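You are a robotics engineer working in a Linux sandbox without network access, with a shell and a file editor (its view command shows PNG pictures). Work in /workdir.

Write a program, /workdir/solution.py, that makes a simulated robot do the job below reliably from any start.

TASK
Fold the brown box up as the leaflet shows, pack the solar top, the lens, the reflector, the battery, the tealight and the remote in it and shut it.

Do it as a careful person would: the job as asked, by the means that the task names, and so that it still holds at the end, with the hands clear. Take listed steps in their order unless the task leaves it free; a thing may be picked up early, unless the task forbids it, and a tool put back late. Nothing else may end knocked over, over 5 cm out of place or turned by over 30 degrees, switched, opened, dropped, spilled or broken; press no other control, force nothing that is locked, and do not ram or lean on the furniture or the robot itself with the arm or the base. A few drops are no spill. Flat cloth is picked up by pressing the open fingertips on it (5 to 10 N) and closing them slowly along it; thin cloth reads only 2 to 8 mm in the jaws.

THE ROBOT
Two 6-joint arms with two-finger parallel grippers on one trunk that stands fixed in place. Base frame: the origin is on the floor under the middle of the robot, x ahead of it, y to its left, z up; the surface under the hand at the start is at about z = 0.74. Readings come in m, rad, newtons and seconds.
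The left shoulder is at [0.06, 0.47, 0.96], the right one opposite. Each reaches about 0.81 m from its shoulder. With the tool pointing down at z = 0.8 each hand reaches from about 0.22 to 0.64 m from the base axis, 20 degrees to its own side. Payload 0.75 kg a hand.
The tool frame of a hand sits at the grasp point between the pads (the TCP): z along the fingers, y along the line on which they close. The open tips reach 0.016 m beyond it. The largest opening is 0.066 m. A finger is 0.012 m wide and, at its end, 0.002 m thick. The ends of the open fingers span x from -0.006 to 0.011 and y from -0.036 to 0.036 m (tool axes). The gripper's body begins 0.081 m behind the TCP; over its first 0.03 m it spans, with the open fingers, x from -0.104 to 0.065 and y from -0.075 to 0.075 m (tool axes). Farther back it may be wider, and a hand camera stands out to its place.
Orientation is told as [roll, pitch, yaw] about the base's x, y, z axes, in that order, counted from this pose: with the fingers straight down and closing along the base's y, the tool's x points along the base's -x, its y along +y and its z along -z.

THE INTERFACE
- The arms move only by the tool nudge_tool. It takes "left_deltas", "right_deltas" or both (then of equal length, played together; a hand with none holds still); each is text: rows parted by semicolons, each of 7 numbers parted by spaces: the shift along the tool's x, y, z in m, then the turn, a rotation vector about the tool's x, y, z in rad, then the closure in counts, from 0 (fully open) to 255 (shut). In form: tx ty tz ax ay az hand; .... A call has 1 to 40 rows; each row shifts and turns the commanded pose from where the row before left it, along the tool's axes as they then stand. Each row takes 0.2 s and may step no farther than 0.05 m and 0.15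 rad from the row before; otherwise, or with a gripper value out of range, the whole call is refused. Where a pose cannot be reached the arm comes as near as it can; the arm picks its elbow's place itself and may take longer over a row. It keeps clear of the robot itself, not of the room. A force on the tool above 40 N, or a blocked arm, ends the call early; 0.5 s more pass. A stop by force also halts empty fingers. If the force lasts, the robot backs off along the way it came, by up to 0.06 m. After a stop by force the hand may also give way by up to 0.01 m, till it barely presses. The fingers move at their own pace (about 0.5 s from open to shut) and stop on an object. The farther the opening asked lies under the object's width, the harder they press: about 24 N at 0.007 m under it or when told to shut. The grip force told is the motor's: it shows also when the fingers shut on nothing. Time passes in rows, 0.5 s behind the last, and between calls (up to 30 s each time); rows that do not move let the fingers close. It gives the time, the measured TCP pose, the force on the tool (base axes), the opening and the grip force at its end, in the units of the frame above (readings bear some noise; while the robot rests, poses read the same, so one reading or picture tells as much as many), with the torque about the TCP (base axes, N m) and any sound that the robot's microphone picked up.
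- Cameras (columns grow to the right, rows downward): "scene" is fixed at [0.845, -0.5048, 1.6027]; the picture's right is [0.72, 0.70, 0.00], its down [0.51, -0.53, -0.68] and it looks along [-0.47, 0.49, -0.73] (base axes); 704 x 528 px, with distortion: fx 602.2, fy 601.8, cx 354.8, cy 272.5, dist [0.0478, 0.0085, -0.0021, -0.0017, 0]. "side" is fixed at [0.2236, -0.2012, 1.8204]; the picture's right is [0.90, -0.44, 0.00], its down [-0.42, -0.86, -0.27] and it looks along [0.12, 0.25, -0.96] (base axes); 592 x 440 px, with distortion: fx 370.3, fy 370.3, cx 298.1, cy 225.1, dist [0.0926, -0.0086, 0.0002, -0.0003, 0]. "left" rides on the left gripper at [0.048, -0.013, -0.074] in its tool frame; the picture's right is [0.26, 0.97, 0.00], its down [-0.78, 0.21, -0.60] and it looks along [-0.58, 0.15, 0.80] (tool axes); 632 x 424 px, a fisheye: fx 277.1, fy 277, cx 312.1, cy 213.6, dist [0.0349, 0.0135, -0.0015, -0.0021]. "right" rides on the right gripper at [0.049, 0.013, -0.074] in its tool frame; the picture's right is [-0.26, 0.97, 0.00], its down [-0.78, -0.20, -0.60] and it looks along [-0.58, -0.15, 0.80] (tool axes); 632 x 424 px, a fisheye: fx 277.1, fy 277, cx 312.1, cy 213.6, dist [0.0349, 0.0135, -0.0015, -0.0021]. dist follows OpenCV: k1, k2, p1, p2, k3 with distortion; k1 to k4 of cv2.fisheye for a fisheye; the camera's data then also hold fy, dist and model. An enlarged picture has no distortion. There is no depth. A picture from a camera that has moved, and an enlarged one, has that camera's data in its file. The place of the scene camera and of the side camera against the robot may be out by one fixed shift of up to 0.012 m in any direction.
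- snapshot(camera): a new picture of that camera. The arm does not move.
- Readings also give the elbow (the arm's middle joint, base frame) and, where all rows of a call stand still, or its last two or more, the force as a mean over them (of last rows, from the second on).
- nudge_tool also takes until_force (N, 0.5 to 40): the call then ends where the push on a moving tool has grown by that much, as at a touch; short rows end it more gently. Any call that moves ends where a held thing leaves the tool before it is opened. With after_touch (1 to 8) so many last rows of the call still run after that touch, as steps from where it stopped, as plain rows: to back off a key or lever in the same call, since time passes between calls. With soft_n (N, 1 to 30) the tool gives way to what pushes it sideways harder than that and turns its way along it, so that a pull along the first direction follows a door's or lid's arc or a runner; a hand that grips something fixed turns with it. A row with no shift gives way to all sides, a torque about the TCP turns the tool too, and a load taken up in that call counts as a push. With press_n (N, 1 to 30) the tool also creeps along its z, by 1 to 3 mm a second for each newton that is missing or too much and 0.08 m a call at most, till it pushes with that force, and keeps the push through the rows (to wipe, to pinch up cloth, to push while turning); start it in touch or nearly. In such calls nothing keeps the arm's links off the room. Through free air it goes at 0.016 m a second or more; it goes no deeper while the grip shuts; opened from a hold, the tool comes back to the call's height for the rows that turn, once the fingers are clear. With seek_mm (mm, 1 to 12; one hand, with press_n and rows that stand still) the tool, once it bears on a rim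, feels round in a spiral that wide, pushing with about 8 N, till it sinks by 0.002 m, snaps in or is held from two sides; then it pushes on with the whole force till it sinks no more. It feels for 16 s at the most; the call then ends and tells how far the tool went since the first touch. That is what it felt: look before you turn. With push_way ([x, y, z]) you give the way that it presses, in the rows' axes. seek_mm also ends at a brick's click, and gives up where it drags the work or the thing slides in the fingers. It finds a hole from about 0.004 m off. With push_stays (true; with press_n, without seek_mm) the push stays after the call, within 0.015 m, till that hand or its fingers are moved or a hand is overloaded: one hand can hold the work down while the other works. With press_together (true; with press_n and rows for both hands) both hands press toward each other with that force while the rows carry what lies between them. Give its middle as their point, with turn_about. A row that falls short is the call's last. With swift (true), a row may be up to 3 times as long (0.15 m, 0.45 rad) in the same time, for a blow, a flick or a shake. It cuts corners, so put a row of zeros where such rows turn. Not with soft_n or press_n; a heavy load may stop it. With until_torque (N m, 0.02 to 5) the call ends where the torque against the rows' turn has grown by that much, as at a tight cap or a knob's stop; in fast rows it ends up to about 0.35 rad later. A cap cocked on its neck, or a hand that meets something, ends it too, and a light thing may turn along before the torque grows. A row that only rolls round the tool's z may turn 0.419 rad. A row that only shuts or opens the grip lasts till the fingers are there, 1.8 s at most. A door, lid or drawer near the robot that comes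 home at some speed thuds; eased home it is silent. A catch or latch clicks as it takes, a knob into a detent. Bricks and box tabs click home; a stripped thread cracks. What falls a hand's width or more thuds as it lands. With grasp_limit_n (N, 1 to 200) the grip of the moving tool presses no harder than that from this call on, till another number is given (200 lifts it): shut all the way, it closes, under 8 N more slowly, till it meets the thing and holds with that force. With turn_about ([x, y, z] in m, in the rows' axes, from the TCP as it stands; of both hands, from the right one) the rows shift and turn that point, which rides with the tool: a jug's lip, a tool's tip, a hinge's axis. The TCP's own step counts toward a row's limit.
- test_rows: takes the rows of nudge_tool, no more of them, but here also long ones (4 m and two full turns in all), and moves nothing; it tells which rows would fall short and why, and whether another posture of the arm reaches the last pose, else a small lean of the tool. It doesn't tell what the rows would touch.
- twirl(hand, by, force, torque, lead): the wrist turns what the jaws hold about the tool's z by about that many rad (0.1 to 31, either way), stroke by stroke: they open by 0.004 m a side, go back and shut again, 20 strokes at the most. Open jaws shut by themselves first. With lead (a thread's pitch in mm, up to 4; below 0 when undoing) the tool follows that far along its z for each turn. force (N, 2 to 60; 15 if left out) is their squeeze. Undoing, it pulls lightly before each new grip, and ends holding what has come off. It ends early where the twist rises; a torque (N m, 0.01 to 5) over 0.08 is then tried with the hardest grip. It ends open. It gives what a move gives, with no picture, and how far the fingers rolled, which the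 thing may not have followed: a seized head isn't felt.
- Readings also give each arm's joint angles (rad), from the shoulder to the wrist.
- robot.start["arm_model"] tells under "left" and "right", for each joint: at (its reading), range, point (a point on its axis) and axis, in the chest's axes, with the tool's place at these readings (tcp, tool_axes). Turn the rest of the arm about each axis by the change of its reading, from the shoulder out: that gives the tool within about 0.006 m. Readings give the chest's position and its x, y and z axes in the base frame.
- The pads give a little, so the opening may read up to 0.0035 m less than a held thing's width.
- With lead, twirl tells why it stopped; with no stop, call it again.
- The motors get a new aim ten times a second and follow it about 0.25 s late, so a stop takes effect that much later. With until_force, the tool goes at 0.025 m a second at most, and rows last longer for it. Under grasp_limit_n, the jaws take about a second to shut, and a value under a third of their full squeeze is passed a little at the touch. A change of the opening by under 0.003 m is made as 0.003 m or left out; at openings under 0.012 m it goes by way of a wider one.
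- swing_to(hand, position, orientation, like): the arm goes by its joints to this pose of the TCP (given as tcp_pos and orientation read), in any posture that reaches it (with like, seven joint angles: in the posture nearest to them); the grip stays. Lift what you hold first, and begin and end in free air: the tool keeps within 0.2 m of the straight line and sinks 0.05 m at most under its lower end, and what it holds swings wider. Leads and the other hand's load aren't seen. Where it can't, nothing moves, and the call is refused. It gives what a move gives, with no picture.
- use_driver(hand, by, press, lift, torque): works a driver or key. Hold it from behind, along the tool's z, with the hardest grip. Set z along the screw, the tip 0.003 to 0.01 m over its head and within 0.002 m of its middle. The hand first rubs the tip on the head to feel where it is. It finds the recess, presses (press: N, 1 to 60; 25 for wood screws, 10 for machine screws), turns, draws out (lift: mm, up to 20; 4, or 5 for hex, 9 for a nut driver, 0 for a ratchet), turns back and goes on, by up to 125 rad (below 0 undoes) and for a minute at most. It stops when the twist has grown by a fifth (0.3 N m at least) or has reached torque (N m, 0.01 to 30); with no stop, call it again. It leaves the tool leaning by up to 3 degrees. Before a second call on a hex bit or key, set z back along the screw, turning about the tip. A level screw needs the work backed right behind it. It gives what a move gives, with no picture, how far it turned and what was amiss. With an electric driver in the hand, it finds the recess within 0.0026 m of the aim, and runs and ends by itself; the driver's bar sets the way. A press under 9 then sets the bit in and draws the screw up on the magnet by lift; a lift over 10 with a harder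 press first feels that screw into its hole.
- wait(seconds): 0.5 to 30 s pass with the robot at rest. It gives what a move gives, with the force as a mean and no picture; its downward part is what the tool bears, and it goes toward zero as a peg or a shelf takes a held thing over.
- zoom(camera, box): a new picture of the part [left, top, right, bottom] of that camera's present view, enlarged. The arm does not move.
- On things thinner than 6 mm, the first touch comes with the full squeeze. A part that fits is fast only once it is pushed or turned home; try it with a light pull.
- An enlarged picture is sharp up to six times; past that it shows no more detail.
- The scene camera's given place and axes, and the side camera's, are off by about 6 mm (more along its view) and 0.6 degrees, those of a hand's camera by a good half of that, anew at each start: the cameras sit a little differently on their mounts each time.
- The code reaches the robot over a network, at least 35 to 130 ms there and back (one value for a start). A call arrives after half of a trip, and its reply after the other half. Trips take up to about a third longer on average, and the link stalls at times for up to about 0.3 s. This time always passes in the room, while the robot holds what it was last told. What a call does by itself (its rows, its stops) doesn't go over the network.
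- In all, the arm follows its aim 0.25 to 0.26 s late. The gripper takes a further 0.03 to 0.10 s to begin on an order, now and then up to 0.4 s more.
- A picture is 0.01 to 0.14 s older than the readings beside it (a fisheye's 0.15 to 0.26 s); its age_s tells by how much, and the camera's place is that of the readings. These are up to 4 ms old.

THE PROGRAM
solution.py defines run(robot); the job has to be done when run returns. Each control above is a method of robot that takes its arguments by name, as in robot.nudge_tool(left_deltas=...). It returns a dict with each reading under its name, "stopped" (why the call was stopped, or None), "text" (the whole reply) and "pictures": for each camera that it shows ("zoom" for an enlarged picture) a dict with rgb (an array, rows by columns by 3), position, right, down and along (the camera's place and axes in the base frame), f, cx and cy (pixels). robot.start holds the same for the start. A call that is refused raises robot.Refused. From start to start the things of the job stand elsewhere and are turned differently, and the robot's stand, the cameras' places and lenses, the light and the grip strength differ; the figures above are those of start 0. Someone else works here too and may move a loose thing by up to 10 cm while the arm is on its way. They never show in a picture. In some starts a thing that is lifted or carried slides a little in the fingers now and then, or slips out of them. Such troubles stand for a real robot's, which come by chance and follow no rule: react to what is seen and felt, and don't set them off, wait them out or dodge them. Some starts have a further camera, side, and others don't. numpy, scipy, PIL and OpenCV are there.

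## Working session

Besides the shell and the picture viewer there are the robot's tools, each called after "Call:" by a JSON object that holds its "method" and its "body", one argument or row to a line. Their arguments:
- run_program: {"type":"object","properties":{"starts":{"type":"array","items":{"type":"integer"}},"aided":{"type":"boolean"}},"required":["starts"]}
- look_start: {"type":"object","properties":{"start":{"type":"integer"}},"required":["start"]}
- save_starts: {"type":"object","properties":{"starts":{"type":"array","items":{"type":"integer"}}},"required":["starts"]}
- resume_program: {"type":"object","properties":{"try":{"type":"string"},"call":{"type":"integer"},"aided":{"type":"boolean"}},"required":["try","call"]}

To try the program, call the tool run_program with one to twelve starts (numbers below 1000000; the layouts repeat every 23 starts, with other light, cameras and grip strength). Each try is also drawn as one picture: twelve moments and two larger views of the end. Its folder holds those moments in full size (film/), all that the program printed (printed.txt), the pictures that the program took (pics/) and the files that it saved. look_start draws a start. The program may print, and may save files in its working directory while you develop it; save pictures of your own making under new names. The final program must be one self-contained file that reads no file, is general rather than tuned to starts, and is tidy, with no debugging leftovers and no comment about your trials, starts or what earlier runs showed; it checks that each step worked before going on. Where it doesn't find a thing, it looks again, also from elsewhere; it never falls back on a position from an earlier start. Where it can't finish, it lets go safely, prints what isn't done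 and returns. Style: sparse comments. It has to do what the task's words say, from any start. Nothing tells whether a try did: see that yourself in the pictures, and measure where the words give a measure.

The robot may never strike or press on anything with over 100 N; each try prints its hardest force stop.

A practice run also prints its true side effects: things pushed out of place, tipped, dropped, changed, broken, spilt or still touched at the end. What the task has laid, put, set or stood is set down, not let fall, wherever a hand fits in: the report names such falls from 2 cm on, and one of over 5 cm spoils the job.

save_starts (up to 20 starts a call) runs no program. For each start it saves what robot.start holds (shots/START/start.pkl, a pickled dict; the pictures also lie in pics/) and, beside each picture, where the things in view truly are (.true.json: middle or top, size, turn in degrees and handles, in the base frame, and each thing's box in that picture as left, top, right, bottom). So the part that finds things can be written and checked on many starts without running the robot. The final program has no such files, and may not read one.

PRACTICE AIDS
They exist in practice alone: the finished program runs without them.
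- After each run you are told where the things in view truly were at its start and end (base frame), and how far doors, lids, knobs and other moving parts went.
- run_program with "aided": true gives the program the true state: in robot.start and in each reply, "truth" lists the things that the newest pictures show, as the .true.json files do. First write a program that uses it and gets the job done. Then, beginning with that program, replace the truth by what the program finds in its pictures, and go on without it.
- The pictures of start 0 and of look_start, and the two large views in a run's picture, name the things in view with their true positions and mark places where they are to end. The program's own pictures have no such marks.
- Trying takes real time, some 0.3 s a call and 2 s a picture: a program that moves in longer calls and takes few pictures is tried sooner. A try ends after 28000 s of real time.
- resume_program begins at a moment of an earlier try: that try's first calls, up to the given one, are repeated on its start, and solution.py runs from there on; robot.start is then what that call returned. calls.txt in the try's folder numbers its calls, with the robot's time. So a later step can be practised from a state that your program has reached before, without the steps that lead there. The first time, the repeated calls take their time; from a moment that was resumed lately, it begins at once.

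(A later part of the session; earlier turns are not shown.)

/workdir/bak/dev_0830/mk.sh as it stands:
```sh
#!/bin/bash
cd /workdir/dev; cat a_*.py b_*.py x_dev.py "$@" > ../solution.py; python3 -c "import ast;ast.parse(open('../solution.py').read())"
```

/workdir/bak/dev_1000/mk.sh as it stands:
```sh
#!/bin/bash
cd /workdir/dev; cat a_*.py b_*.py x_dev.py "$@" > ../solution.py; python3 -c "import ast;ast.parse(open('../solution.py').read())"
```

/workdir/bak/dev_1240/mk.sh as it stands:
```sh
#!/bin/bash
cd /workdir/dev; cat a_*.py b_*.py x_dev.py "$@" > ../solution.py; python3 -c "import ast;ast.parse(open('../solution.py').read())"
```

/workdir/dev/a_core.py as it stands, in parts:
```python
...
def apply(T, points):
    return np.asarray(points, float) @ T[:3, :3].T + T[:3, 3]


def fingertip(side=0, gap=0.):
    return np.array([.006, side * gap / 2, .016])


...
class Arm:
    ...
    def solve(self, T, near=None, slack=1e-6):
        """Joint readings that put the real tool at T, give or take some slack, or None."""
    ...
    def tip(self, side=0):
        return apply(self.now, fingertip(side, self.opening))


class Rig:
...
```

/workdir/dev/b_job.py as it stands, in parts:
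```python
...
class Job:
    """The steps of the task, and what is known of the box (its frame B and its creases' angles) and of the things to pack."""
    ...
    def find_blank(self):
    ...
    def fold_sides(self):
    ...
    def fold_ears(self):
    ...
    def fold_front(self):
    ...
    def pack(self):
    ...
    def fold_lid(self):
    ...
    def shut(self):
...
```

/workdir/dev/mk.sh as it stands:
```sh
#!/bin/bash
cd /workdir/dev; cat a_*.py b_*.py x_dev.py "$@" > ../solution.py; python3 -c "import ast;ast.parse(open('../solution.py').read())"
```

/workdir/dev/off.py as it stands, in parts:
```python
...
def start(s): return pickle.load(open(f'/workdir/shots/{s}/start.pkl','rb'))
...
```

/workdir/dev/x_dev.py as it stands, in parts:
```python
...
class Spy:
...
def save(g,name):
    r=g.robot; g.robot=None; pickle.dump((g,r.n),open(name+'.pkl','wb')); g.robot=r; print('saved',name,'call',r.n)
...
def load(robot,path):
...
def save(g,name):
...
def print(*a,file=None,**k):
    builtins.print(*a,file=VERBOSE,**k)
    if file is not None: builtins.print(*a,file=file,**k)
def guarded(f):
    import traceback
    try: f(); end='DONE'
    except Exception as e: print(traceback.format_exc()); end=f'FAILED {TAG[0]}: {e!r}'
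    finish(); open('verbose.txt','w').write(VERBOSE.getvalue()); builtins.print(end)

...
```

```bash
cd /workdir && cat dev/0_head.py dev/a_core.py
```

```text
"""Folds a flat mailer box, packs six things in it and shuts it, with two arms and their wrist cameras.

The box's frame has its origin under the middle of the base, y towards the front wall and x along that wall, away from the robot.
"""
import re

import cv2
import numpy as np
from scipy.ndimage import map_coordinates
from scipy.optimize import least_squares
from scipy.spatial.transform import Rotation

X, Y, Z = np.eye(3)
inv = np.linalg.inv
DOWN = np.diag([-1., 1., -1.])
UPPER_ARM, FOREARM, HAND = .3059, .3, .1998
UPPER_BEND = np.arctan2(.3, .06)
JOINT_LOW = np.array([-3.0, -1.78, .07, -3.0, -1.8, -3.0])
JOINT_HIGH = np.array([3.0, 1.2, 3.07, 3.0, 2.16, 3.0])
JOINT_FRICTION = np.array([.0035, .012, .0075, .004, .004, .004])
JOINT_STIFFNESS = np.array([110., 265., 230., 60., 80., 15.])
OPEN = .066
HAND_BODY = np.array([(x, side * y, z) for side in (-1, 1) for x, y, z in (
    (.02, .076, -.072), (-.02, .076, -.072), (.02, .076, -.1), (-.02, .076, -.1), (.065, .027, -.074), (-.104, .026, -.085))])
TABLE, CARD = .74, .003


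class Trouble(Exception):
    pass


def unit(v):
    v = np.asarray(v, float)
    return v / np.linalg.norm(v)


def polar(degrees):
    return np.array([np.cos(np.radians(degrees)), 0, np.sin(np.radians(degrees))])


def pose(R=np.eye(3), p=(0, 0, 0)):
    T = np.eye(4)
    T[:3, :3], T[:3, 3] = R, p
    return T


def shift(*p):
    return pose(p=np.hstack(p))


def rot(axis, degrees):
    return Rotation.from_rotvec(unit(axis) * np.radians(degrees)).as_matrix()


def turn(axis, degrees, about=(0, 0, 0)):
    R = rot(axis, degrees)
    return pose(R, np.asarray(about) - R @ about)


def from_vector(v):
    return pose(Rotation.from_rotvec(v[3:]).as_matrix(), v[:3])


def to_vector(T):
    return np.r_[T[:3, 3], Rotation.from_matrix(T[:3, :3]).as_rotvec()]


def apply(T, points):
    return np.asarray(points, float) @ T[:3, :3].T + T[:3, 3]


def fingertip(side=0, gap=0.):
    return np.array([.006, side * gap / 2, .016])


def tool_at(R, place, point=fingertip()):
    return pose(R, np.asarray(place, float) - R @ point)


class Arm:
    """Kinematics of one arm, its calibration and the state of its joints' friction."""

    def __init__(self, name, reply):
        self.name = name
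        self.shoulder = np.array(reply['arm_model'][name]['point'][1]) + reply['chest position']
        self.signs = np.array([-1, 1, 1, -1, 1, -1]) if name == 'left' else np.ones(6)
        self.offsets, self.mount, self.eye = np.zeros(6), np.eye(4), None
        self.gap = reply[name + '_finger_gap']
        self.trim, self.astray, self.kept_off = np.zeros(6), False, 0
        self.read(reply)
        self.restart()

    def read(self, reply):
        self.q = np.array(reply[self.name + '_joint angles'])[[0, 1, 3, 4, 5, 6]] * self.signs
        R = Rotation.from_euler('xyz', reply[self.name + '_orientation']).as_matrix() @ DOWN
        self.reading = pose(R, reply[self.name + '_tcp_pos'])
        self.opening = reply[self.name + '_finger_gap']

    def restart(self):
        self.sent, self.aim, self.way = self.reading, self.q, np.zeros(6)

    def forward(self, q):
        rise, dip = UPPER_BEND - q[1], q[1] + q[2] - np.pi / 2
        r = UPPER_ARM * np.cos(rise) + FOREARM * np.cos(dip)
        z = UPPER_ARM * np.sin(rise) - FOREARM * np.sin(dip)
        R = (Rotation.from_euler('ZY', [q[0], dip]) * Rotation.from_euler('XYX', q[3:])).as_matrix() @ rot(Y, 90)
        return pose(R, self.shoulder + [r * np.cos(q[0]), r * np.sin(q[0]), z] + HAND * R[:, 2])

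    def true(self, q):
        return self.mount @ self.forward(q + self.offsets)

    def solve(self, T, near=None, slack=1e-6):
        """Joint readings that put the real tool at T, give or take some slack, or None."""
        S = inv(self.mount) @ T
        w = S[:3, 3] - HAND * S[:3, 2] - self.shoulder
        r, d = np.hypot(w[0], w[1]), np.clip(np.linalg.norm(w), .1, UPPER_ARM + FOREARM - .003)
        waist = np.arctan2(w[1], w[0])
        rise = np.arctan2(w[2], r) + np.arccos((UPPER_ARM ** 2 + d * d - FOREARM ** 2) / (2 * UPPER_ARM * d))
        dip = -np.arctan2(w[2] - UPPER_ARM * np.sin(rise), r - UPPER_ARM * np.cos(rise))
        M = Rotation.from_euler('ZY', [waist, dip]).as_matrix().T @ S[:3, :3] @ rot(Y, -90)
        a, b, c = Rotation.from_matrix(M).as_euler('XYX')
        if near is not None and np.cos(a - near[3]) < 0:
            a, b, c = a - np.copysign(np.pi, a), -b, c - np.copysign(np.pi, c)
        q = np.array([waist, UPPER_BEND - rise, dip + np.pi / 2 - UPPER_BEND + rise, a, b, c]) - self.offsets
        q = np.clip(q, JOINT_LOW, JOINT_HIGH)
        return q if (abs(self.true(q) - T) * [1, 1, 1, 3]).max() < slack else None

    def reach(self, T, near=None):
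        q = self.solve(T, near, .06)
        if q is None:
            raise Trouble(f'the {self.name} hand cannot reach {np.round(T[:3, 3], 3)}')
        return q

    def order(self, q):
        """The pose to command so that sag and friction leave the joints at q, but short of the robot's platform."""
        self.way = np.clip(self.way + (q - self.aim) / .001, -1, 1)
        self.aim = q
        upper, fore = UPPER_ARM * np.cos(UPPER_BEND - q[1]), FOREARM * np.sin(q[1] + q[2])
        sag = np.array([0, .004 + .045 * upper + .025 * fore, .025 * fore, 0, 0, 0])
        T = self.forward(q + JOINT_FRICTION * self.way - sag + self.trim)
        x, _, z = apply(T, HAND_BODY).T
        self.kept_off = max(0, *np.interp(z, [.825, .87, .9], [.176, .162, 0]) - x)
        return shift(self.kept_off, 0, 0) @ T

    def pushing(self, T, force, point=fingertip()):
        """The pose to aim at so that the point of a tool held up at T pushes with that force."""
        q = self.reach(T)
        J = np.array([apply(self.true(q + e * 1e-5), point) - apply(T, point) for e in np.eye(6)]) / 1e-5
        return self.true(q + J @ force / JOINT_STIFFNESS)

    @property
    def now(self):
        return self.true(self.q)

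    @property
    def goal(self):
        return self.true(self.aim)

    def tip(self, side=0):
        return apply(self.now, fingertip(side, self.opening))


class Rig:
    def __init__(self, robot):
        self.robot, self.clicks = robot, 0
        self.left, self.right = self.arms = [Arm(name, robot.start) for name in ('left', 'right')]

    def call(self, control, **arguments):
        reply = getattr(self.robot, control)(**arguments)
        self.clicks += ' '.join(re.findall(r'heard:.*', reply['text'])).count('click')
        for arm in self.arms:
            arm.read(reply)
            arm.astray |= bool(reply['stopped']) or f'{arm.name} hand out of reach' in reply['text']
        return reply

    def swing(self, arm, T):
        q = arm.reach(T)
        sent = arm.order(q)
        angles = Rotation.from_matrix(sent[:3, :3] @ DOWN).as_euler('xyz')
        like = np.insert(q * arm.signs, 2, 0)
        self.call('swing_to', hand=arm.name, position=sent[:3, 3].tolist(), orientation=angles.tolist(), like=like.tolist())
        arm.sent, arm.astray = sent, False

    def move(self, ways, step=.03, **options):
        """Takes each arm through its waypoints: poses, or (pose, gap) pairs. False where a force stopped it."""
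        ways = {arm: [w if isinstance(w, tuple) else (w, None) for w in way] for arm, way in ways.items()}
        length = max(map(len, ways.values()))
        last = {arm: (arm.goal, arm.gap, arm.aim) for arm in ways}
        plan = {arm: [] for arm in ways}
        for i in range(length):
            targets = {arm: way[min(i, len(way) - 1)] for arm, way in ways.items()}
            moves = {arm: to_vector(inv(last[arm][0]) @ targets[arm][0]) for arm in ways}
            count = max(max(np.linalg.norm(v[:3]) / step, np.linalg.norm(v[3:]) / min(.09, step * 10)) for v in moves.values())
            count = max(1, int(np.ceil(count - .01)))
            for arm, (T, gap) in targets.items():
                start, first_gap, q = last[arm]
                gap = first_gap if gap is None else gap
                for t in np.arange(1, count + 1) / count:
                    q = arm.reach(start @ from_vector(moves[arm] * t), q)
                    plan[arm].append((q, first_gap + t * (gap - first_gap)))
                last[arm] = T, gap, q
        return self.play(plan, **options)

    def play(self, plan, **options):
        """Runs rows of (joints, gap) for each arm."""
        done, length = 0, max(map(len, plan.values()))
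        while done < length:
            texts = {}
            for arm, rows in plan.items():
                lines = []
                for q, arm.gap in rows[done:done + 40]:
                    sent = arm.order(q)
                    closure = int(np.clip(round(255 * (1 - arm.gap / OPEN)), 0, 255))
                    step = to_vector(inv(arm.sent) @ sent)
                    step /= max(1, np.linalg.norm(step[:3]) / .049, np.linalg.norm(step[3:]) / .148)
                    lines.append(' '.join(f'{v:.6f}' for v in step) + f' {closure}')
                    arm.sent = arm.sent @ from_vector(step)
                texts[arm.name + '_deltas'] = ';'.join(lines)
            stopped = self.call('nudge_tool', **texts, **options)['stopped']
            if not stopped:
                done += 40
                continue
            print('stopped:', stopped)  # note(
            for arm in self.arms:
                arm.restart()
            row = re.search(r'row (\d+)', stopped)
            if not (row and 'left the tool' in stopped):
                return False
            done += int(row[1])
        return True

    def travel(self, goals):
        """Takes arms through free air by their joints, each to a pose or a (pose, gap) pair."""
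        goals = {arm: goal if isinstance(goal, tuple) else (goal, arm.gap) for arm, goal in goals.items()}
        ends = {arm: arm.reach(T) for arm, (T, _) in goals.items()}
        count = max(np.abs(q - arm.aim) @ [.5, .5, .4, .25, .3, .25] for arm, q in ends.items())
        shares = np.linspace(0, 1, int(count / .04) + 3)[1:]
        plan = {arm: [(arm.aim + t * (q - arm.aim), goals[arm][1]) for t in shares] for arm, q in ends.items()}
        if not self.play(plan):
            raise Trouble('a hand met something on its way')
        for arm, (T, _) in goals.items():
            if arm.astray or np.abs(arm.q - arm.aim).max() > .04:
                print('resync', arm.name, arm.q - arm.aim)  # note(
                self.swing(arm, T)

    def settle(self, arms, tolerance=.001, tries=4):
        """In free air: corrects what the friction model left over."""
        goals = {arm: arm.goal for arm in arms}
        for _ in range(tries):
            off = [arm for arm in arms if np.linalg.norm(apply(goals[arm], fingertip()) - arm.tip()) > tolerance + 2 * arm.kept_off]
            if not off:
                return
            for arm in off:
                arm.trim = np.clip(arm.trim + .8 * (arm.aim - arm.q), -.015, .015)
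                arm.aim = arm.q
            self.move({arm: [goals[arm]] for arm in off})

    def land(self, arm, T):
        """Comes down to a pose just over the table, slowly at the last."""
        for height, step, tolerance in (.01, .015, .003), (0, .004, .0015):
            self.move({arm: [shift(0, 0, height) @ T]}, step=step)
            self.settle([arm], tolerance)

    def look(self, camera, pause=.6):
        if pause:
            self.call('wait', seconds=pause)
        return self.view(self.robot.snapshot(camera=camera), camera)

    def view(self, reply, camera):
        return View(reply['pictures'][camera], camera, {arm.name: arm for arm in self.arms}.get(camera))
```

```bash
cd /workdir && sed -n 555,575p runs/077_start112/calls.txt && cat > solution.py <<'EOF'
import numpy as np
from PIL import Image
def run(robot):
    print(robot.start['text'][:1500])
    for c in ('scene','left'):
        r=robot.snapshot(camera=c)
        Image.fromarray(r['pictures'][c]['rgb']).save(f'probe_{c}.png')
    print(robot.wait(seconds=1)['text'][:1200])
EOF
```

```text
555 1174.6 s nudge_tool
556 1175.4 s nudge_tool
557 1176.2 s nudge_tool
558 1177.0 s nudge_tool
559 1177.8 s nudge_tool
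560 1179.4 s nudge_tool
561 1181.8 s nudge_tool
562 1185.0 s nudge_tool
563 1186.2 s nudge_tool
564 1187.0 s nudge_tool
565 1187.8 s nudge_tool
566 1188.6 s nudge_tool
567 1189.4 s nudge_tool
568 1190.6 s wait
569 1190.7 s snapshot
570 1192.2 s nudge_tool
571 1194.0 s nudge_tool
572 1200.4 s nudge_tool
573 1201.6 s wait
574 1201.7 s snapshot
575 1207.8 s nudge_tool
```

Call:
{"method": "resume_program", "body": {
  "try": "077_start112",
  "call": 570
}}

```text
start 112: the program ran to its end; ended at 1194 s after 3 calls; force stops 0; side effects: none; picture: runs/078_start112/film.png
truly, at the start (base frame, m): brown box middle [0.433, -0.095, 0.741], turned 167.0 degrees; solar top middle [0.335, 0.221, 0.75], turned 26.0 degrees; brown box inside top [0.432, -0.097, 0.743], turned 167.0 degrees; lens middle [0.365, 0.314, 0.751], turned 1.0 degrees; reflector middle [0.485, 0.199, 0.752], turned 24.0 degrees; battery middle [0.445, 0.293, 0.748], turned -27.0 degrees; tealight middle [0.559, 0.229, 0.753], turned 34.0 degrees; remote middle [0.471, 0.384, 0.748], turned 10.0 degrees; brown box right side middle [0.309, -0.068, 0.741], turned to 0.0 degrees (shut 90.0, open 0.0); brown box right front ear middle [0.338, 0.062, 0.741], turned to -0.0 degrees (shut 90.0, open 0.0); brown box right back ear middle [0.28, -0.196, 0.741], turned to 0.0 degrees (shut 90.0, open 0.0); brown box front wall middle [0.462, 0.034, 0.741], turned to -0.0 degrees (shut 90.0, open 0.0); brown box wall top middle [0.468, 0.062, 0.741], turned to -0.0 degrees (shut 90.0, open 0.0); brown box inner wall middle [0.474, 0.09, 0.741], turned to 0.0 degrees (shut 90.0, open 0.0); brown box back wall middle [0.404, -0.224, 0.741], turned to -0.0 degrees (shut 90.0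, open 0.0); stock carton middle [0.485, 0.645, 0.765], turned -91.0 degrees
truly, at the end (base frame, m): brown box middle [0.387, 0.019, 0.741], turned -180.0 degrees; solar top middle [0.429, -0.043, 0.753], turned 11.0 degrees; brown box inside top [0.387, 0.017, 0.743], turned -180.0 degrees; lens middle [0.346, -0.046, 0.754], turned -30.0 degrees; reflector middle [0.428, 0.008, 0.755], turned 9.0 degrees; battery middle [0.349, 0.016, 0.751], turned -89.0 degrees; tealight middle [0.559, 0.229, 0.753], turned 34.0 degrees; remote middle [0.471, 0.384, 0.748], turned 10.0 degrees; brown box left front ear middle [0.458, 0.123, 0.767], turned to 89.6 degrees (shut 90.0, open 0.0); brown box front wall middle [0.386, 0.126, 0.767], turned to 89.4 degrees (shut 90.0, open 0.0); brown box right lid wing middle [0.272, -0.245, 0.742], turned to 0.9 degrees (shut 90.0, open 0.0); brown box wall top middle [0.386, 0.123, 0.793], turned to 90.2 degrees (shut 90.0, open 0.0); brown box inner wall middle [0.386, 0.119, 0.767], turned to 89.0 degrees (shut 90.0, open 0.0); brown box left side middle [0.488, 0.02, 0.767], turned to 90.4 degrees (shut 90.0, open 0.0); leaflet middle [0.743, 0.068, 0.873], turned -83.0 degrees; brown box lid middle [0.389, -0.24, 0.742], turned to -0.0 degrees (shut 90.0, open 0.0)
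truly, parts that move: brown box right side turns from 90 (shut) to 0 (open) degrees: 0 at the start, -0.1 to 151.3 on the way, 90.3 at the end; brown box right front ear turns from 90 (shut) to 0 (open) degrees: -0 at the start, -46.4 to 154.3 on the way, 89.6 at the end; brown box right back ear turns from 90 (shut) to 0 (open) degrees: 0 at the start, -46.4 to 151.2 on the way, 88.5 at the end; brown box front wall turns from 90 (shut) to 0 (open) degrees: -0 at the start, -0.1 to 90.8 on the way, 89.4 at the end; brown box wall top turns from 90 (shut) to 0 (open) degrees: -0 at the start, -0.1 to 98.2 on the way, 90.2 at the end; brown box inner wall turns from 90 (shut) to 0 (open) degrees: 0 at the start, 0 to 109.4 on the way, 89 at the end; brown box back wall turns from 90 (shut) to 0 (open) degrees: -0 at the start, -3.2 to 12.1 on the way, 0 at the end; brown box lid turns from 90 (shut) to 0 (open) degrees: 0 at the start, -0.1 to 0.1 on the way, -0 at the end
clock: 1192.2
left_tcp_pos: [0.5638, 0.2259, 0.7746]
left_orientation: [0.026, -0.274, -0.859]
left_ft_force: [-10.4, 4.7, 3.7]
left_ft_torque: [0.18, 0.25, -0.06]
left_finger_gap: 0.0528
left_finger_force: 0.0
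left_joint angles: [0.419, 0.792, 0.0, 1.346, 0.134, 0.749, -0.524]
left_elbow: [0.293, 0.3662, 1.128]
right_tcp_pos: [0.2541, -0.2961, 0.9377]
right_orientation: [-0.014, -0.272, 0.358]
right_ft_force: [0.7, -0.3, 0.4]
right_ft_torque: [-0.02, 0.01, 0.03]
right_finger_gap: 0.066
right_finger_force: 0.1
right_joint angles: [0.834, -0.386, 0.0, 2.405, -0.175, 0.894, 0.572]
right_elbow: [0.021, -0.5128, 1.2598]
left joints allow a turn about the tool's z of: [2.443, -3.491]
chest position: [0.0, 0.0001, 0.9602]
chest axes: [[1.0, 0.0, 0.0], [0.0, 1.0, 0.0], [0.0, 0.0, 1.0]]
clock: 1194.4
left_tcp_pos: [0.5642, 0.2257, 0.7747]
left_orientation: [0.026, -0.276, -0.859]
left_ft_force: [-9.9, 4.6, 3.9]
left_mean force: [-9.88, 4.45, 3.62]
left_ft_torque: [0.17, 0.23, -0.08]
left_finger_gap: 0.0528
left_finger_force: 0.1
left_joint angles: [0.419, 0.794, 0.0, 1.344, 0.134, 0.749, -0.525]
left_elbow: [0.2939, 0.3659, 1.1281]
right_tcp_pos: [0.2541, -0.2961, 0.9377]
right_orientation: [-0.014, -0.272, 0.358]
right_ft_force: [-0.8, 0.2, 0.7]
right_mean force: [0.05, -0.07, 0.19]
right_ft_torque: [-0.02, 0.03, -0.01]
right_finger_gap: 0.066
right_finger_force: 0.1
right_joint angles: [0.834, -0.386, 0.0, 2.405, -0.175, 0.894, 0.572]
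right_elbow: [0.021, -0.5128, 1.2598]
chest position: [0.0, 0.0001, 0.9602]
chest axes: [[1.0, 0.0, 0.0], [0.0, 1.0, 0.0], [0.0, 0.0, 1.0]]
```

```bash
cd /workdir && cp bak/final_1300.py solution.py && ls runs/078_start112 && python3 -c "
from PIL import Image
a=Image.open('runs/078_start112/probe_scene.png');b=Image.open('runs/078_start112/probe_left.png')
W=Image.new('RGB',(a.width+b.width,max(a.height,b.height)));W.paste(a,(0,0));W.paste(b,(a.width,0));W.save('/tmp/p.png')"
```

```text
calls.txt
film
film.png
pics
printed.txt
probe_left.png
probe_scene.png
solution.py
```

View /tmp/p.png

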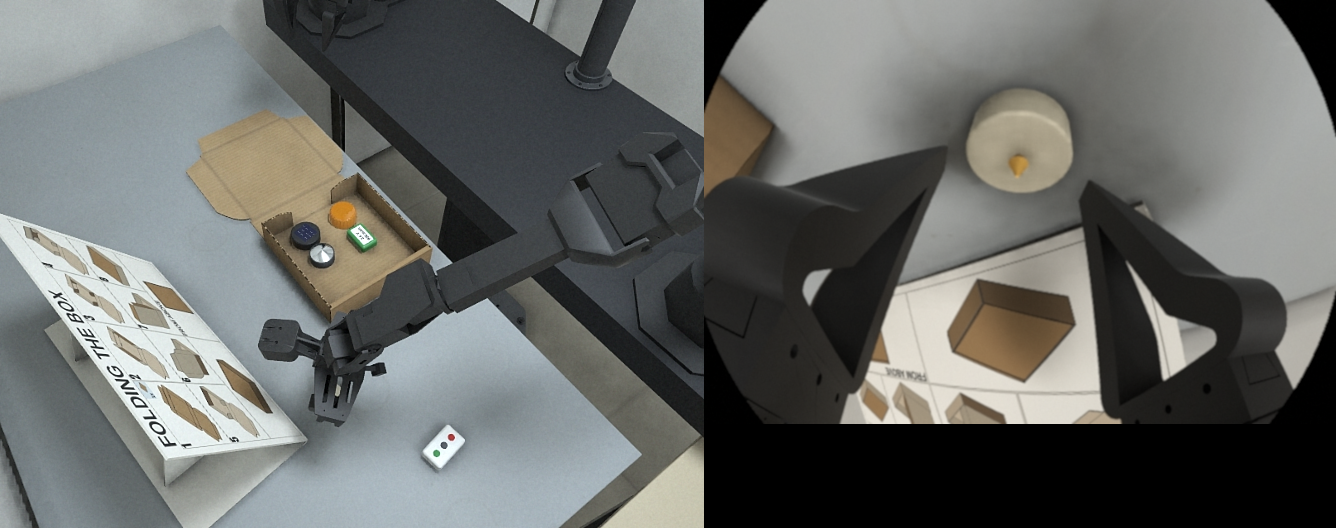

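```bash
cd /workdir && cat dev/x_dev.py
```

```text
import pickle, os
np.set_printoptions(linewidth=200, suppress=True, precision=1)
class Spy:
    def __init__(s, robot, n=0): s.r=robot; s.n=n; s.start=robot.start; s.Refused=robot.Refused; s.truth={}; s.note(robot.start)
    def note(s, r):
        for t in r.get('truth',[]) or []: s.truth[t['name']]=t
        s.fresh={t['name'] for t in r.get('truth',[]) or []}; s.last=r
    def __getattr__(s, k):
        def f(**kw):
            r=getattr(s.r,k)(**kw); s.n+=1; s.note(r); return r
        return f
def short(n): return n[10:].replace('right','N').replace('left','F').replace(' ','').replace('front','f').replace('back','b')
def ang(g): return ' '.join(f"{short(n)}={t['now']:.1f}" for n,t in g.robot.truth.items() if 'now' in t and abs(t['now'])>.5 and n in g.robot.fresh)
def truebox(g):
    t=g.robot.truth['brown box']; return pose(rot(Z,t['yaw']+180),[*t['centre'][:2],.74])
def tell(g,tag,*arms):
    B=inv(truebox(g)); t=g.robot.truth['brown box']; s=tag
    for a in arms:
        s+=f" {a.name[0]} tip {1000*apply(B,a.tip())} off {1000*(a.tip()-apply(a.goal,fingertip()))} F {np.round(g.robot.last[a.name+'_ft_force'])} gap {1000*a.opening:.0f}"
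    print(s,'|',ang(g),'| box',t['centre'],t['yaw'],t['tilt'])
def save(g,name):
    r=g.robot; g.robot=None; pickle.dump((g,r.n),open(name+'.pkl','wb')); g.robot=r; print('saved',name,'call',r.n)
class U(pickle.Unpickler):
    def find_class(s,m,n): return globals()[n] if n in globals() and isinstance(globals()[n],type) else super().find_class(m,n)
def load(robot,path):
    d,n=pickle.load(open('/workdir/runs/'+path+'.pkl','rb'))
    def mk(o):
        if isinstance(o,dict) and '__cls' in o:
            if id(o) not in seen:
                x=seen[id(o)]=object.__new__(globals()[o['__cls']]); x.__dict__.update({k:mk(v) for k,v in o.items() if k!='__cls'})
            return seen[id(o)]
        if isinstance(o,(list,tuple)): return type(o)(mk(v) for v in o)
        if isinstance(o,dict): return {k:mk(v) for k,v in o.items()}
        return o
    seen={}; g=mk(d); g.robot=Spy(robot,n); return g
def save(g,name):
    seen={}
    def un(o):
        if isinstance(o,Spy): return None
        if type(o).__name__ in globals() and isinstance(o,globals()[type(o).__name__]) and hasattr(o,'__dict__'):
            if id(o) not in seen:
                x=seen[id(o)]={'__cls':type(o).__name__}; x.update({k:un(v) for k,v in o.__dict__.items()})
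            return seen[id(o)]
        if isinstance(o,(list,tuple)): return type(o)(un(v) for v in o)
        if isinstance(o,dict): return {k:un(v) for k,v in o.items()}
        return o
    pickle.dump((un(g),g.robot.n),open(name+'.pkl','wb')); print('saved',name,'call',g.robot.n)
def aided_calibration(g):
    B=truebox(g)
    g.swing(g.right,pose(DOWN,[.3,-.45,1.0]))
    for arm,sg in ((g.left,1),(g.right,-1)):
        S=[]
        for yaw,lean,side,p in ((60,25,0,(.36,.1,.9)),(90,45,0,(.40,.02,.84)),(0,30,10,(.3,.05,.88)),(-30,20,-10,(.3,0,.92)),(120,35,20,(.5,.1,.87)),(160,30,10,(.5,.12,.92)),(90,10,-15,(.4,.12,.85)),(45,10,20,(.38,.08,.86))):
            R=rot(X,-sg*lean)@rot(Y,-side)@rot(Z,-sg*yaw)@DOWN
            T=pose(R,np.array(p)*[1,sg,1]+[0,-.1*(sg<0),0])
            if S: g.move({arm:[T]})
            else: g.swing(arm,T)
            v=g.look(arm.name); C,H,n=sight_blank(v,inv(B)@v.T)
            e=to_vector(inv(v.T)@B@C)
            if n>40: S.append((v.q,B@C,whitener(H))); r=calibrate(arm,S)
            print(arm.name,n,1000*e,round((r**2).sum()))
        g.move({arm:[pose(DOWN,[.3,sg*.4,1.0])]})
        print(1000*arm.offsets,1000*to_vector(inv(arm.first_eye)@arm.eye))
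def state(g): b=g.robot.truth['brown box']; return f"{ang(g)} box {b['centre'][:2]} {b['yaw']}"+(f" tilt {b['tilt']}" if b['tilt'] else '')
ARMLOG=[]
_read=Arm.read
def _logread(s,r):
    _read(s,r)
    if hasattr(s,'sent'): ARMLOG.append((s.name,s.sent,s.q,s.reading,r[s.name+'_ft_force'],r[s.name+'_ft_torque'],s.way))
Arm.read=_logread
def savelog(): pickle.dump(ARMLOG,open('armlog.pkl','wb'))
import re
def note(g,text,only=''):
    b=g.robot.truth['brown box']
    print(text,*[w for w in ang(g).split() if re.search(only,w) and abs(float(w.split('=')[1]))>1],b['centre'][:2],b['yaw'],*(['tilt',b['tilt']] if b['tilt'] else []))
SEEN=set()
_call=Rig.call
def _hear(g,c,**k):
    r=_call(g,c,**k)
    for l in r.get('text','').split('\n'):
        if re.search('sound|click|thud|heard',l,re.I): print('HEARD',l[:150])
        elif l.strip() and not re.match(r'(left|right)_|clock|chest',l):
            key=re.sub(r'[-\d.]+','#',l)
            if key not in SEEN or re.search('short|clear|near',l): SEEN.add(key); print('TEXT',g.robot.n,c,l[:260])
    return r
Rig.call=_hear
def trueitem(g,n):
    t=g.robot.truth[n]; return pose(rot(Z,t['yaw']),[*t['centre'][:2],.74])
def where(g,*names):
    B=inv(truebox(g)); print(*[f"{n} {1000*apply(B,g.robot.truth['brown box '+n]['centre'])} {g.robot.truth['brown box '+n]['now']}" for n in names if 'brown box '+n in g.robot.fresh])

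PARTS={'right':'near','left':'far','lid wing':'wing','lid flap':'flap'}
def partname(n):
    n=n[10:]
    for a,b in PARTS.items(): n=n.replace(a,b)
    return n
HINGES=[f'{e} {p}' for e in ('near','far') for p in ('side','front ear','back ear','wing')]+['front wall','wall top','inner wall','back wall','lid','flap']
LOG=[]; TAG=['']; LOUD=[]
def record(g,views,what):
    LOG.append(dict(tag=TAG[0],what=what,n=g.robot.n,truth=dict(g.robot.truth),fresh=set(g.robot.fresh),
        views=[dict(name=v.name,png=cv2.imencode('.png',v.rgb)[1],T=v.T,q=v.q,tool=v.arm.now,gap=v.arm.opening,focal=v.focal,centre=v.centre,dist=v.dist,model=v.model) for v in views]))
def glance(g,arm,what): record(g,[g.look(arm.name)],what)
def aided_survey(job,views):
    g=job.rig; record(g,views,'survey'); job.B=truebox(g); old=dict(job.angles)
    for n,t in g.robot.truth.items():
        if 'now' in t and n.startswith('brown box'): job.angles[partname(n)]=t['now']
    b=g.robot.truth['brown box']
    print('  ->',*[f'{n}={a:.0f}' for n,a in job.angles.items() if abs(a-old[n])>2],b['centre'][:2],round((b['yaw']+360)%360-180),file=OUT)
import sys,io
OUT=io.StringIO()
def tag(job,what,attempt):
    TAG[0]=what; print('##',what,attempt,'call',job.rig.robot.n); print(what,attempt or '',end='',file=OUT); save(job,f'c{job.rig.robot.n}',job.rig)
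def save(o,name,g=None):
    seen={}; g=g or o
    def un(o):
        if isinstance(o,Spy): return None
        if type(o).__name__ in globals() and isinstance(o,globals()[type(o).__name__]) and hasattr(o,'__dict__') and not isinstance(o,np.ndarray):
            if id(o) not in seen:
                x=seen[id(o)]={'__cls':type(o).__name__}; x.update({k:un(v) for k,v in o.__dict__.items()})
            return seen[id(o)]
        if isinstance(o,(list,tuple)): return type(o)(un(v) for v in o)
        if isinstance(o,dict): return {k:un(v) for k,v in o.items()}
        return o
    pickle.dump((un(o),g.robot.n),open(name+'.pkl','wb'))
def loadjob(robot,path):
    job=load(robot,path); job.rig.robot=job.robot; del job.robot
    for a in job.rig.arms: a.__dict__.setdefault('braced',None)
    return job
_note=Spy.note
def _jump(s,r):
    for t in r.get('truth',[]) or []:
        o=s.truth.get(t['name'])
        if o and t['name'] in getattr(s,'fresh',()) and (t['name'] in ITEMS or t['name']=='brown box'):
            d=np.linalg.norm(np.subtract(o['centre'],t['centre'])[:2]); near=min(np.linalg.norm(np.subtract(r.get(h+'_tcp_pos',[0,0,0]),t['centre'])) for h in ('left','right'))
            if d>.015 and not re.search('moving|placing',TAG[0]) and (near>.05): print('JUMP',t['name'],s.n,o['centre'],t['centre'],round(near,3),file=OUT)
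    _note(s,r)
Spy.note=_jump
def finish(short=True):
    pickle.dump(LOG,open('log.pkl','wb')); open('out.txt','w').write(OUT.getvalue())
import builtins
VERBOSE=io.StringIO()
def print(*a,file=None,**k):
    builtins.print(*a,file=VERBOSE,**k)
    if file is not None: builtins.print(*a,file=file,**k)
def guarded(f):
    import traceback
    try: f(); end='DONE'
    except Exception as e: print(traceback.format_exc()); end=f'FAILED {TAG[0]}: {e!r}'
    finish(); open('verbose.txt','w').write(VERBOSE.getvalue()); builtins.print(end)

def report(job,views,B,angles,q):
    g=job.rig; record(g,views,'survey'); LOG[-1].update(B=B,angles=angles,B0=job.B,angles0=dict(job.angles))
    v=to_vector(inv(truebox(g))@B); T=job.__dict__.setdefault('truth',dict(FLAT)); old=dict(T); out=[]
    for n,t in g.robot.truth.items():
        if 'now' in t and n.startswith('brown box') and n in g.robot.fresh:
            k=partname(n); T[k]=t['now']
    for k in FLAT:
        if abs(T[k]-old[k])>4 or abs(angles[k]-job.angles[k])>5: out.append(f"{short('brown box '+k.replace('near','right').replace('far','left'))}={angles[k]:.0f}/{T[k]:.0f}")
    print(f' q{100*q:.0f} [{1000*v[0]:.0f} {1000*v[1]:.0f} {np.degrees(v[5]):.1f}]',*out,f'@{B[0,3]:.3f},{B[1,3]:.3f},{np.degrees(to_vector(B)[5]):.0f}',file=OUT)
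def report_item(job,name):
    g=job.rig; t=g.robot.truth[name]; p=1000*(apply(inv(truebox(g)),t['centre'])-[*ITEMS[name].slot,0])
    print(f"({p[0]:.0f} {p[1]:.0f} {p[2]:.0f}{' tilt %s'%t['tilt'] if t['tilt'] else ''}{'' if name in job.packed else ' LOST'}) ",end='',file=OUT)
def felt(arm,point):
    q=arm.q; J=np.array([apply(arm.true(q+e*1e-5),point)-apply(arm.true(q),point) for e in np.eye(6)])/1e-5
    W=np.array([1,1,1,1,1,.3])/np.array([.4,3,1.7,.25,.3,.06])
    return np.linalg.lstsq(J*W[:,None],JOINT_STIFFNESS*(arm.aim-q)*W,rcond=None)[0]
```

```bash
cd /workdir && cat > dev/x44.py <<'EOF'
JLOG=[]
_play=Rig.play
def _logplay(g,plan,**k):
    before={a.name:(a.q.copy(),a.way.copy()) for a in g.arms}
    r=_play(g,plan,**k)
    import inspect
    st=[f.function for f in inspect.stack(0)[1:5]]
    for a in plan:
        JLOG.append(dict(n=g.robot.n,tag=TAG[0],st=st,arm=a.name,q0=before[a.name][0],q=a.q.copy(),aim=a.aim.copy(),way=a.way.copy(),trim=a.trim.copy(),off=a.tip()-apply(a.goal,fingertip()),tip=a.tip(),F=g.robot.last[a.name+'_ft_force'],Tq=g.robot.last[a.name+'_ft_torque'],gap=a.opening,cmd=a.solve(a.mount@a.sent,a.aim,.06)+a.offsets if a.solve(a.mount@a.sent,a.aim,.06) is not None else None))
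    return r
Rig.play=_logplay
def run(robot):
    def f():
        job=Job(Spy(robot))
        job.find_blank(); job.fold_sides(); job.fold_ears(); job.fold_front(); job.pack(); job.fold_lid(); job.shut()
    guarded(f)
    pickle.dump(JLOG,open('jlog.pkl','wb'))
EOF
dev/mk.sh x44.py
```

```text
(no output)
```

Call:
{"method": "run_program", "body": {
  "starts": [112,105],
  "aided": true
}}

```text
start 112: the program ran to its end; ended at 1756 s after 823 calls; force stops 0; side effects: none; picture: runs/079_start112/film.png
truly, at the start (base frame, m): brown box middle [0.433, -0.095, 0.741], turned 167.0 degrees; solar top middle [0.335, 0.221, 0.75], turned 26.0 degrees; brown box inside top [0.432, -0.097, 0.743], turned 167.0 degrees; lens middle [0.365, 0.314, 0.751], turned 1.0 degrees; reflector middle [0.485, 0.199, 0.752], turned 24.0 degrees; battery middle [0.445, 0.293, 0.748], turned -27.0 degrees; tealight middle [0.559, 0.229, 0.753], turned 34.0 degrees; remote middle [0.471, 0.384, 0.748], turned 10.0 degrees; brown box right side middle [0.309, -0.068, 0.741], turned to 0.0 degrees (shut 90.0, open 0.0); brown box right front ear middle [0.338, 0.062, 0.741], turned to -0.0 degrees (shut 90.0, open 0.0); brown box right back ear middle [0.28, -0.196, 0.741], turned to 0.0 degrees (shut 90.0, open 0.0); brown box front wall middle [0.462, 0.034, 0.741], turned to -0.0 degrees (shut 90.0, open 0.0); brown box wall top middle [0.468, 0.062, 0.741], turned to -0.0 degrees (shut 90.0, open 0.0); brown box inner wall middle [0.474, 0.09, 0.741], turned to 0.0 degrees (shut 90.0, open 0.0); brown box back wall middle [0.404, -0.224, 0.741], turned to -0.0 degrees (shut 90.0, open 0.0); stock carton middle [0.485, 0.645, 0.765], turned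 -91.0 degrees
truly, at the end (base frame, m): brown box middle [0.405, 0.193, 0.741], turned 178.0 degrees; solar top middle [0.442, 0.131, 0.753], turned 8.0 degrees; lens middle [0.362, 0.134, 0.754], turned -32.0 degrees; reflector middle [0.444, 0.183, 0.755], turned 6.0 degrees; battery middle [0.368, 0.194, 0.751], turned -91.0 degrees; tealight middle [0.368, 0.244, 0.756], turned -13.0 degrees; remote middle [0.448, 0.243, 0.751], turned -94.0 degrees; brown box right lid wing middle [0.31, 0.193, 0.773], turned to 96.0 degrees (shut 90.0, open 0.0); brown box right side middle [0.303, 0.197, 0.767], turned to 90.4 degrees (shut 90.0, open 0.0); brown box wall top middle [0.409, 0.296, 0.793], turned to 88.1 degrees (shut 90.0, open 0.0); brown box lid flap middle [0.409, 0.288, 0.772], turned to 87.4 degrees (shut 90.0, open 0.0); brown box lid middle [0.404, 0.186, 0.793], turned to 92.2 degrees (shut 90.0, open 0.0); brown box inner wall middle [0.409, 0.292, 0.768], turned to 91.1 degrees (shut 90.0, open 0.0); brown box front wall middle [0.409, 0.299, 0.767], turned to 89.4 degrees (shut 90.0, open 0.0); brown box right back ear middle [0.328, 0.092, 0.767], turned to 89.5 degrees (shut 90.0, open 0.0); brown box left front ear middle [0.481, 0.293, 0.767], turned to 89.6 degrees (shut 90.0, open 0.0)
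truly, parts that move: brown box right side turns from 90 (shut) to 0 (open) degrees: 0 at the start, -0.1 to 157.7 on the way, 90.4 at the end; brown box right front ear turns from 90 (shut) to 0 (open) degrees: -0 at the start, -68.3 to 158.1 on the way, 89.6 at the end; brown box right back ear turns from 90 (shut) to 0 (open) degrees: 0 at the start, -68.3 to 156.4 on the way, 89.5 at the end; brown box front wall turns from 90 (shut) to 0 (open) degrees: -0 at the start, -0.1 to 90.7 on the way, 89.4 at the end; brown box wall top turns from 90 (shut) to 0 (open) degrees: -0 at the start, -0 to 98.1 on the way, 88.1 at the end; brown box inner wall turns from 90 (shut) to 0 (open) degrees: 0 at the start, 0 to 109.9 on the way, 91.1 at the end; brown box back wall turns from 90 (shut) to 0 (open) degrees: -0 at the start, -3.2 to 90.5 on the way, 87.5 at the end; brown box lid turns from 90 (shut) to 0 (open) degrees: 0 at the start, -5.4 to 92.2 on the way, 92.2 at the end
DONE

start 105: the program ran to its end; ended at 1808 s after 842 calls; force stops 0; side effects: none; picture: runs/079_start105/film.png
truly, at the start (base frame, m): brown box middle [0.434, -0.043, 0.741], turned -156.0 degrees; solar top middle [0.34, 0.212, 0.75], turned 16.0 degrees; brown box inside top [0.434, -0.044, 0.743], turned -156.0 degrees; lens middle [0.308, 0.296, 0.751], turned -15.0 degrees; reflector middle [0.447, 0.241, 0.752], turned 12.0 degrees; battery middle [0.435, 0.347, 0.748], turned 5.0 degrees; tealight middle [0.541, 0.195, 0.753], turned 31.0 degrees; remote middle [0.514, 0.377, 0.748], turned -11.0 degrees; brown box right front ear middle [0.264, 0.027, 0.741], turned to -0.0 degrees (shut 90.0, open 0.0); brown box right side middle [0.317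, -0.094, 0.741], turned to 0.0 degrees (shut 90.0, open 0.0); brown box front wall middle [0.38, 0.078, 0.741], turned to -0.0 degrees (shut 90.0, open 0.0); brown box wall top middle [0.368, 0.105, 0.741], turned to -0.0 degrees (shut 90.0, open 0.0); brown box inner wall middle [0.357, 0.13, 0.741], turned to 0.0 degrees (shut 90.0, open 0.0); stock carton middle [0.485, 0.645, 0.765], turned -91.0 degrees; brown box right back ear middle [0.371, -0.215, 0.741], turned to 0.0 degrees (shut 90.0, open 0.0); brown box left front ear middle [0.496, 0.13, 0.741], turned to -0.0 degrees (shut 90.0, open 0.0)
truly, at the end (base frame, m): brown box middle [0.404, 0.193, 0.741], turned 178.0 degrees; solar top middle [0.442, 0.132, 0.753], turned -1.0 degrees; brown box inside top [0.403, 0.191, 0.743], turned 178.0 degrees; lens middle [0.361, 0.135, 0.754], turned -48.0 degrees; reflector middle [0.444, 0.185, 0.755], turned -36.0 degrees; battery middle [0.364, 0.197, 0.751], turned -93.0 degrees; tealight middle [0.368, 0.252, 0.756], turned -2.0 degrees; remote middle [0.445, 0.248, 0.751], turned -92.0 degrees; brown box right side middle [0.302, 0.197, 0.767], turned to 90.0 degrees (shut 90.0, open 0.0); brown box right front ear middle [0.336, 0.299, 0.767], turned to 89.6 degrees (shut 90.0, open 0.0); brown box right lid wing middle [0.309, 0.193, 0.77], turned to 96.5 degrees (shut 90.0, open 0.0); brown box wall top middle [0.408, 0.297, 0.793], turned to 89.0 degrees (shut 90.0, open 0.0); brown box lid flap middle [0.407, 0.288, 0.767], turned to 86.3 degrees (shut 90.0, open 0.0); brown box inner wall middle [0.408, 0.293, 0.768], turned to 90.2 degrees (shut 90.0, open 0.0); brown box lid middle [0.403, 0.186, 0.79], turned to 93.5 degrees (shut 90.0, open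 0.0); brown box front wall middle [0.408, 0.3, 0.767], turned to 89.4 degrees (shut 90.0, open 0.0)
truly, parts that move: brown box right front ear turns from 90 (shut) to 0 (open) degrees: -0 at the start, -54.4 to 156 on the way, 89.6 at the end; brown box right side turns from 90 (shut) to 0 (open) degrees: 0 at the start, 0 to 153.4 on the way, 90 at the end; brown box front wall turns from 90 (shut) to 0 (open) degrees: -0 at the start, -0.1 to 91.2 on the way, 89.4 at the end; brown box wall top turns from 90 (shut) to 0 (open) degrees: -0 at the start, -0 to 98.1 on the way, 89 at the end; brown box inner wall turns from 90 (shut) to 0 (open) degrees: 0 at the start, 0 to 109.8 on the way, 90.2 at the end; brown box right back ear turns from 90 (shut) to 0 (open) degrees: 0 at the start, -54.4 to 155.4 on the way, 89.5 at the end; brown box left front ear turns from 90 (shut) to 0 (open) degrees: -0 at the start, -34.2 to 154.7 on the way, 89.6 at the end; brown box right lid wing turns from 90 (shut) to 0 (open) degrees: 0 at the start, 0 to 172 on the way, 96.5 at the end
DONE
```

```bash
cd /workdir && cp bak/final_1300.py solution.py && cat > dev/jl.py <<'EOF'
import pickle,sys,re,numpy as np
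np.set_printoptions(linewidth=220,suppress=True,precision=0,formatter={'float':lambda v:f'{v:4.0f}'})
L=pickle.load(open(f'/workdir/runs/{sys.argv[1]}/jlog.pkl','rb'))
for e in L:
    if re.search(sys.argv[2],e['tag']):
        print(e['n'],e['st'][1][:6].ljust(6),'err',1000*(e['q']-e['aim'])[:5],'dq',1000*(e['q']-e['q0'])[1:3],'way',e['way'][1:3],'trim',1000*e['trim'][:5],'off',1000*e['off'],'z',round(1000*(e['tip'][2]-.74)),'F',np.array(e['F']))
EOF
python3 dev/jl.py 079_start112 'tealight'; echo; python3 dev/jl.py 079_start112 'remote'; echo; python3 dev/jl.py 079_start105 'tealight'
```

```text
527 hover_ err [   5    3   -3    5   -5] dq [ -10  -17] way [  -1   -1] trim [   2    2    2   -1   -8] off [   3    3   -0] z 96 F [  -1    0   -6]
528 hover_ err [   5   -5    4    7   -5] dq [  92   47] way [   1    1] trim [   2    2    2   -1   -8] off [   2    3    1] z 38 F [   2   -1    4]
529 settle err [  -3    2    0   -9   -0] dq [   7   -4] way [   1   -1] trim [  -2    5   -2   -6   -4] off [  -2   -3   -1] z 35 F [ -10    5    2]
530 settle err [   2    2  -12    9   12] dq [   0  -12] way [  -1   -1] trim [   1    3   -2    1   -4] off [   2    1    2] z 38 F [  -2    1   -4]
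531 settle err [  -0    0   11   -4  -11] dq [  -2   23] way [  -1    1] trim [  -0    2    7   -6  -13] off [  -2    0   -3] z 34 F [  14   -5   -5]
532 settle err [  -0    0   -3   -4    5] dq [   0  -14] way [  -1   -1] trim [  -0    1   -2   -2   -4] off [  -0   -1    1] z 37 F [   1   -0   -7]
535 grasp  err [  -2   -2   -2   -3    2] dq [  81  -51] way [   1   -1] trim [  -0    1   -2   -2   -4] off [   0   -2    2] z 9 F [ -10    4    4]
536 settle err [   2    1   -2    0    1] dq [   3    0] way [   1    1] trim [   1    3   -0    0   -5] off [   1    1    0] z 8 F [   1   -1    4]
537 grasp  err [   2    1    0    7   -1] dq [   0    2] way [   1    1] trim [   1    3   -0    0   -5] off [   1    2   -0] z 7 F [   0   -0    5]
538 bring  err [  -3    4   -7   -1    8] dq [-286  255] way [   1   -1] trim [   1    3   -0    0   -5] off [  -1   -2    0] z 83 F [  -7    8    2]
541 set_do err [  -6   -1   -0    5    1] dq [  73   33] way [   1    1] trim [   1    3   -0    0   -5] off [  -2   -1    1] z 41 F [   0   -1    4]
542 settle err [   5    1    4   -4   -3] dq [   2    4] way [   1    1] trim [   6    4   -0   -4   -6] off [   1    2   -1] z 39 F [   1   -2    4]
543 settle err [  -2    1   -3    8    4] dq [   0   -7] way [   0   -1] trim [   2    4   -3   -0   -3] off [   0   -0    0] z 41 F [  -4    5   -1]
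544 set_do err [  -5   -8   -3   -1    4] dq [  59    7] way [   1    1] trim [   2    4   -3   -0   -3] off [  -1   -3    5] z 13 F [  -6    7   10]
545 set_do err [  -1    3   -3   -0   -0] dq [-150  -37] way [  -1   -1] trim [   2    4   -3   -0   -3] off [  -0   -1   -1] z 90 F [   0   -0   -7]

546 hover_ err [   0   -0   -5    5    5] dq [-255  386] way [  -1    1] trim [   2    4   -3   -0   -3] off [   1    1    1] z 98 F [   9   -3   -6]
547 hover_ err [   3   -4    4   -3   -2] dq [ 138   47] way [   1    1] trim [   2    4   -3   -0   -3] off [  -1    1    1] z 37 F [   2   -0    4]
550 grasp  err [  -1    2   -4    1    2] dq [  94  -33] way [   1   -1] trim [   2    4   -3   -0   -3] off [   1   -0   -0] z 7 F [  -7    2    4]
551 grasp  err [  -1    4   -6    4    2] dq [   2   -2] way [   1   -1] trim [   2    4   -3   -0   -3] off [   1   -0   -0] z 7 F [  -8    1    4]
552 bring  err [  -5    2   -7    1    3] dq [ 195 -698] way [   1   -1] trim [   2    4   -3   -0   -3] off [  -1   -3    1] z 84 F [  -9    9    1]
555 set_do err [  -4   -2    0    0   -3] dq [  65   35] way [   1    1] trim [   2    4   -3   -0   -3] off [  -1   -2    1] z 42 F [   0   -1    4]
556 settle err [   3    1    5    0   -1] dq [   3    5] way [   1    1] trim [   5    6   -4   -0   -1] off [  -0    2   -2] z 39 F [   2   -1    2]
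557 settle err [   1    1  -11   -2    7] dq [   0  -16] way [   0   -1] trim [   3    5   -8   -1   -0] off [   2   -2    3] z 43 F [  -6    7   -1]
558 settle err [   0    1   -2    3   -1] dq [   0    9] way [  -1    1] trim [   2    4    1    1   -6] off [   1   -0    0] z 41 F [   8   -7   -2]
559 set_do err [  -3   -9    1   -6   -2] dq [  51   11] way [   1    1] trim [   2    4    1    1   -6] off [  -0   -3    5] z 12 F [   3   -2   12]
560 set_do err [  -1   11   -7    9    5] dq [-122  -49] way [  -1   -1] trim [   2    4    1    1   -6] off [   0    1   -4] z 86 F [   1   -1   -6]
561 look_f err [  -0    6   -6    0    4] dq [-527  492] way [  -1    1] trim [   2    4    1    1   -6] off [   0   -1   -1] z 183 F [   6  -10   -2]
561 look_f err [ -10   15    4   -8    3] dq [  14   -7] way [   1   -1] trim [  -7    9    8  -13    2] off [   1   -5   -5] z 178 F [  -3   -6   -2]

543 hover_ err [   1    3  -16   14    9] dq [  21  -63] way [   1   -1] trim [  -4   -7   -0    6   -2] off [   4    1    3] z 99 F [ -13    7    0]
544 hover_ err [   1   -4   -8    9    4] dq [  89   49] way [   1    1] trim [  -4   -7   -0    6   -2] off [   3    0    4] z 41 F [   3   -0    4]
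545 settle err [   1   -1   -3   -3   -1] dq [   3    5] way [   1    1] trim [  -5   -3    6   -1   -5] off [   1   -1    2] z 38 F [   2   -0    5]
546 settle err [  -0    1    3    7   -1] dq [   2    6] way [   1    1] trim [  -5   -3    9    1   -4] off [  -0    1   -1] z 35 F [   2    0    4]
549 grasp  err [  -2    3   -3   -1    7] dq [  86  -62] way [   1   -1] trim [  -5   -3    9    1   -4] off [  -1   -1   -1] z 7 F [ -10    6    4]
550 grasp  err [  -3    4   -5   -1    6] dq [   1   -2] way [   1   -1] trim [  -5   -3    9    1   -4] off [  -1   -2   -1] z 7 F [ -11    5    4]
551 bring  err [  -2    6    8   -3   -6] dq [-312  323] way [  -1    1] trim [  -5   -3    9    1   -4] off [  -3    1   -5] z 78 F [   9  -10   -4]
554 set_do err [  -3   -7   17    0  -11] dq [  66   32] way [   1    1] trim [  -5   -3    9    1   -4] off [  -3    2   -1] z 40 F [   2   -2    4]
555 settle err [   1    6   -4   -1    3] dq [  13  -21] way [   1   -1] trim [  -3    3   -5    1    5] off [   0    0   -2] z 39 F [  -8    9    2]
556 set_do err [   2   -2   -4   -4    7] dq [  59    7] way [   1    1] trim [  -3    3   -5    1    5] off [   1   -0    2] z 10 F [  -3    4    8]
557 set_do err [   5    5   -6    2    8] dq [-152  -40] way [  -1   -1] trim [  -3    3   -5    1    5] off [   2    2   -1] z 89 F [  -0    0   -8]
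```

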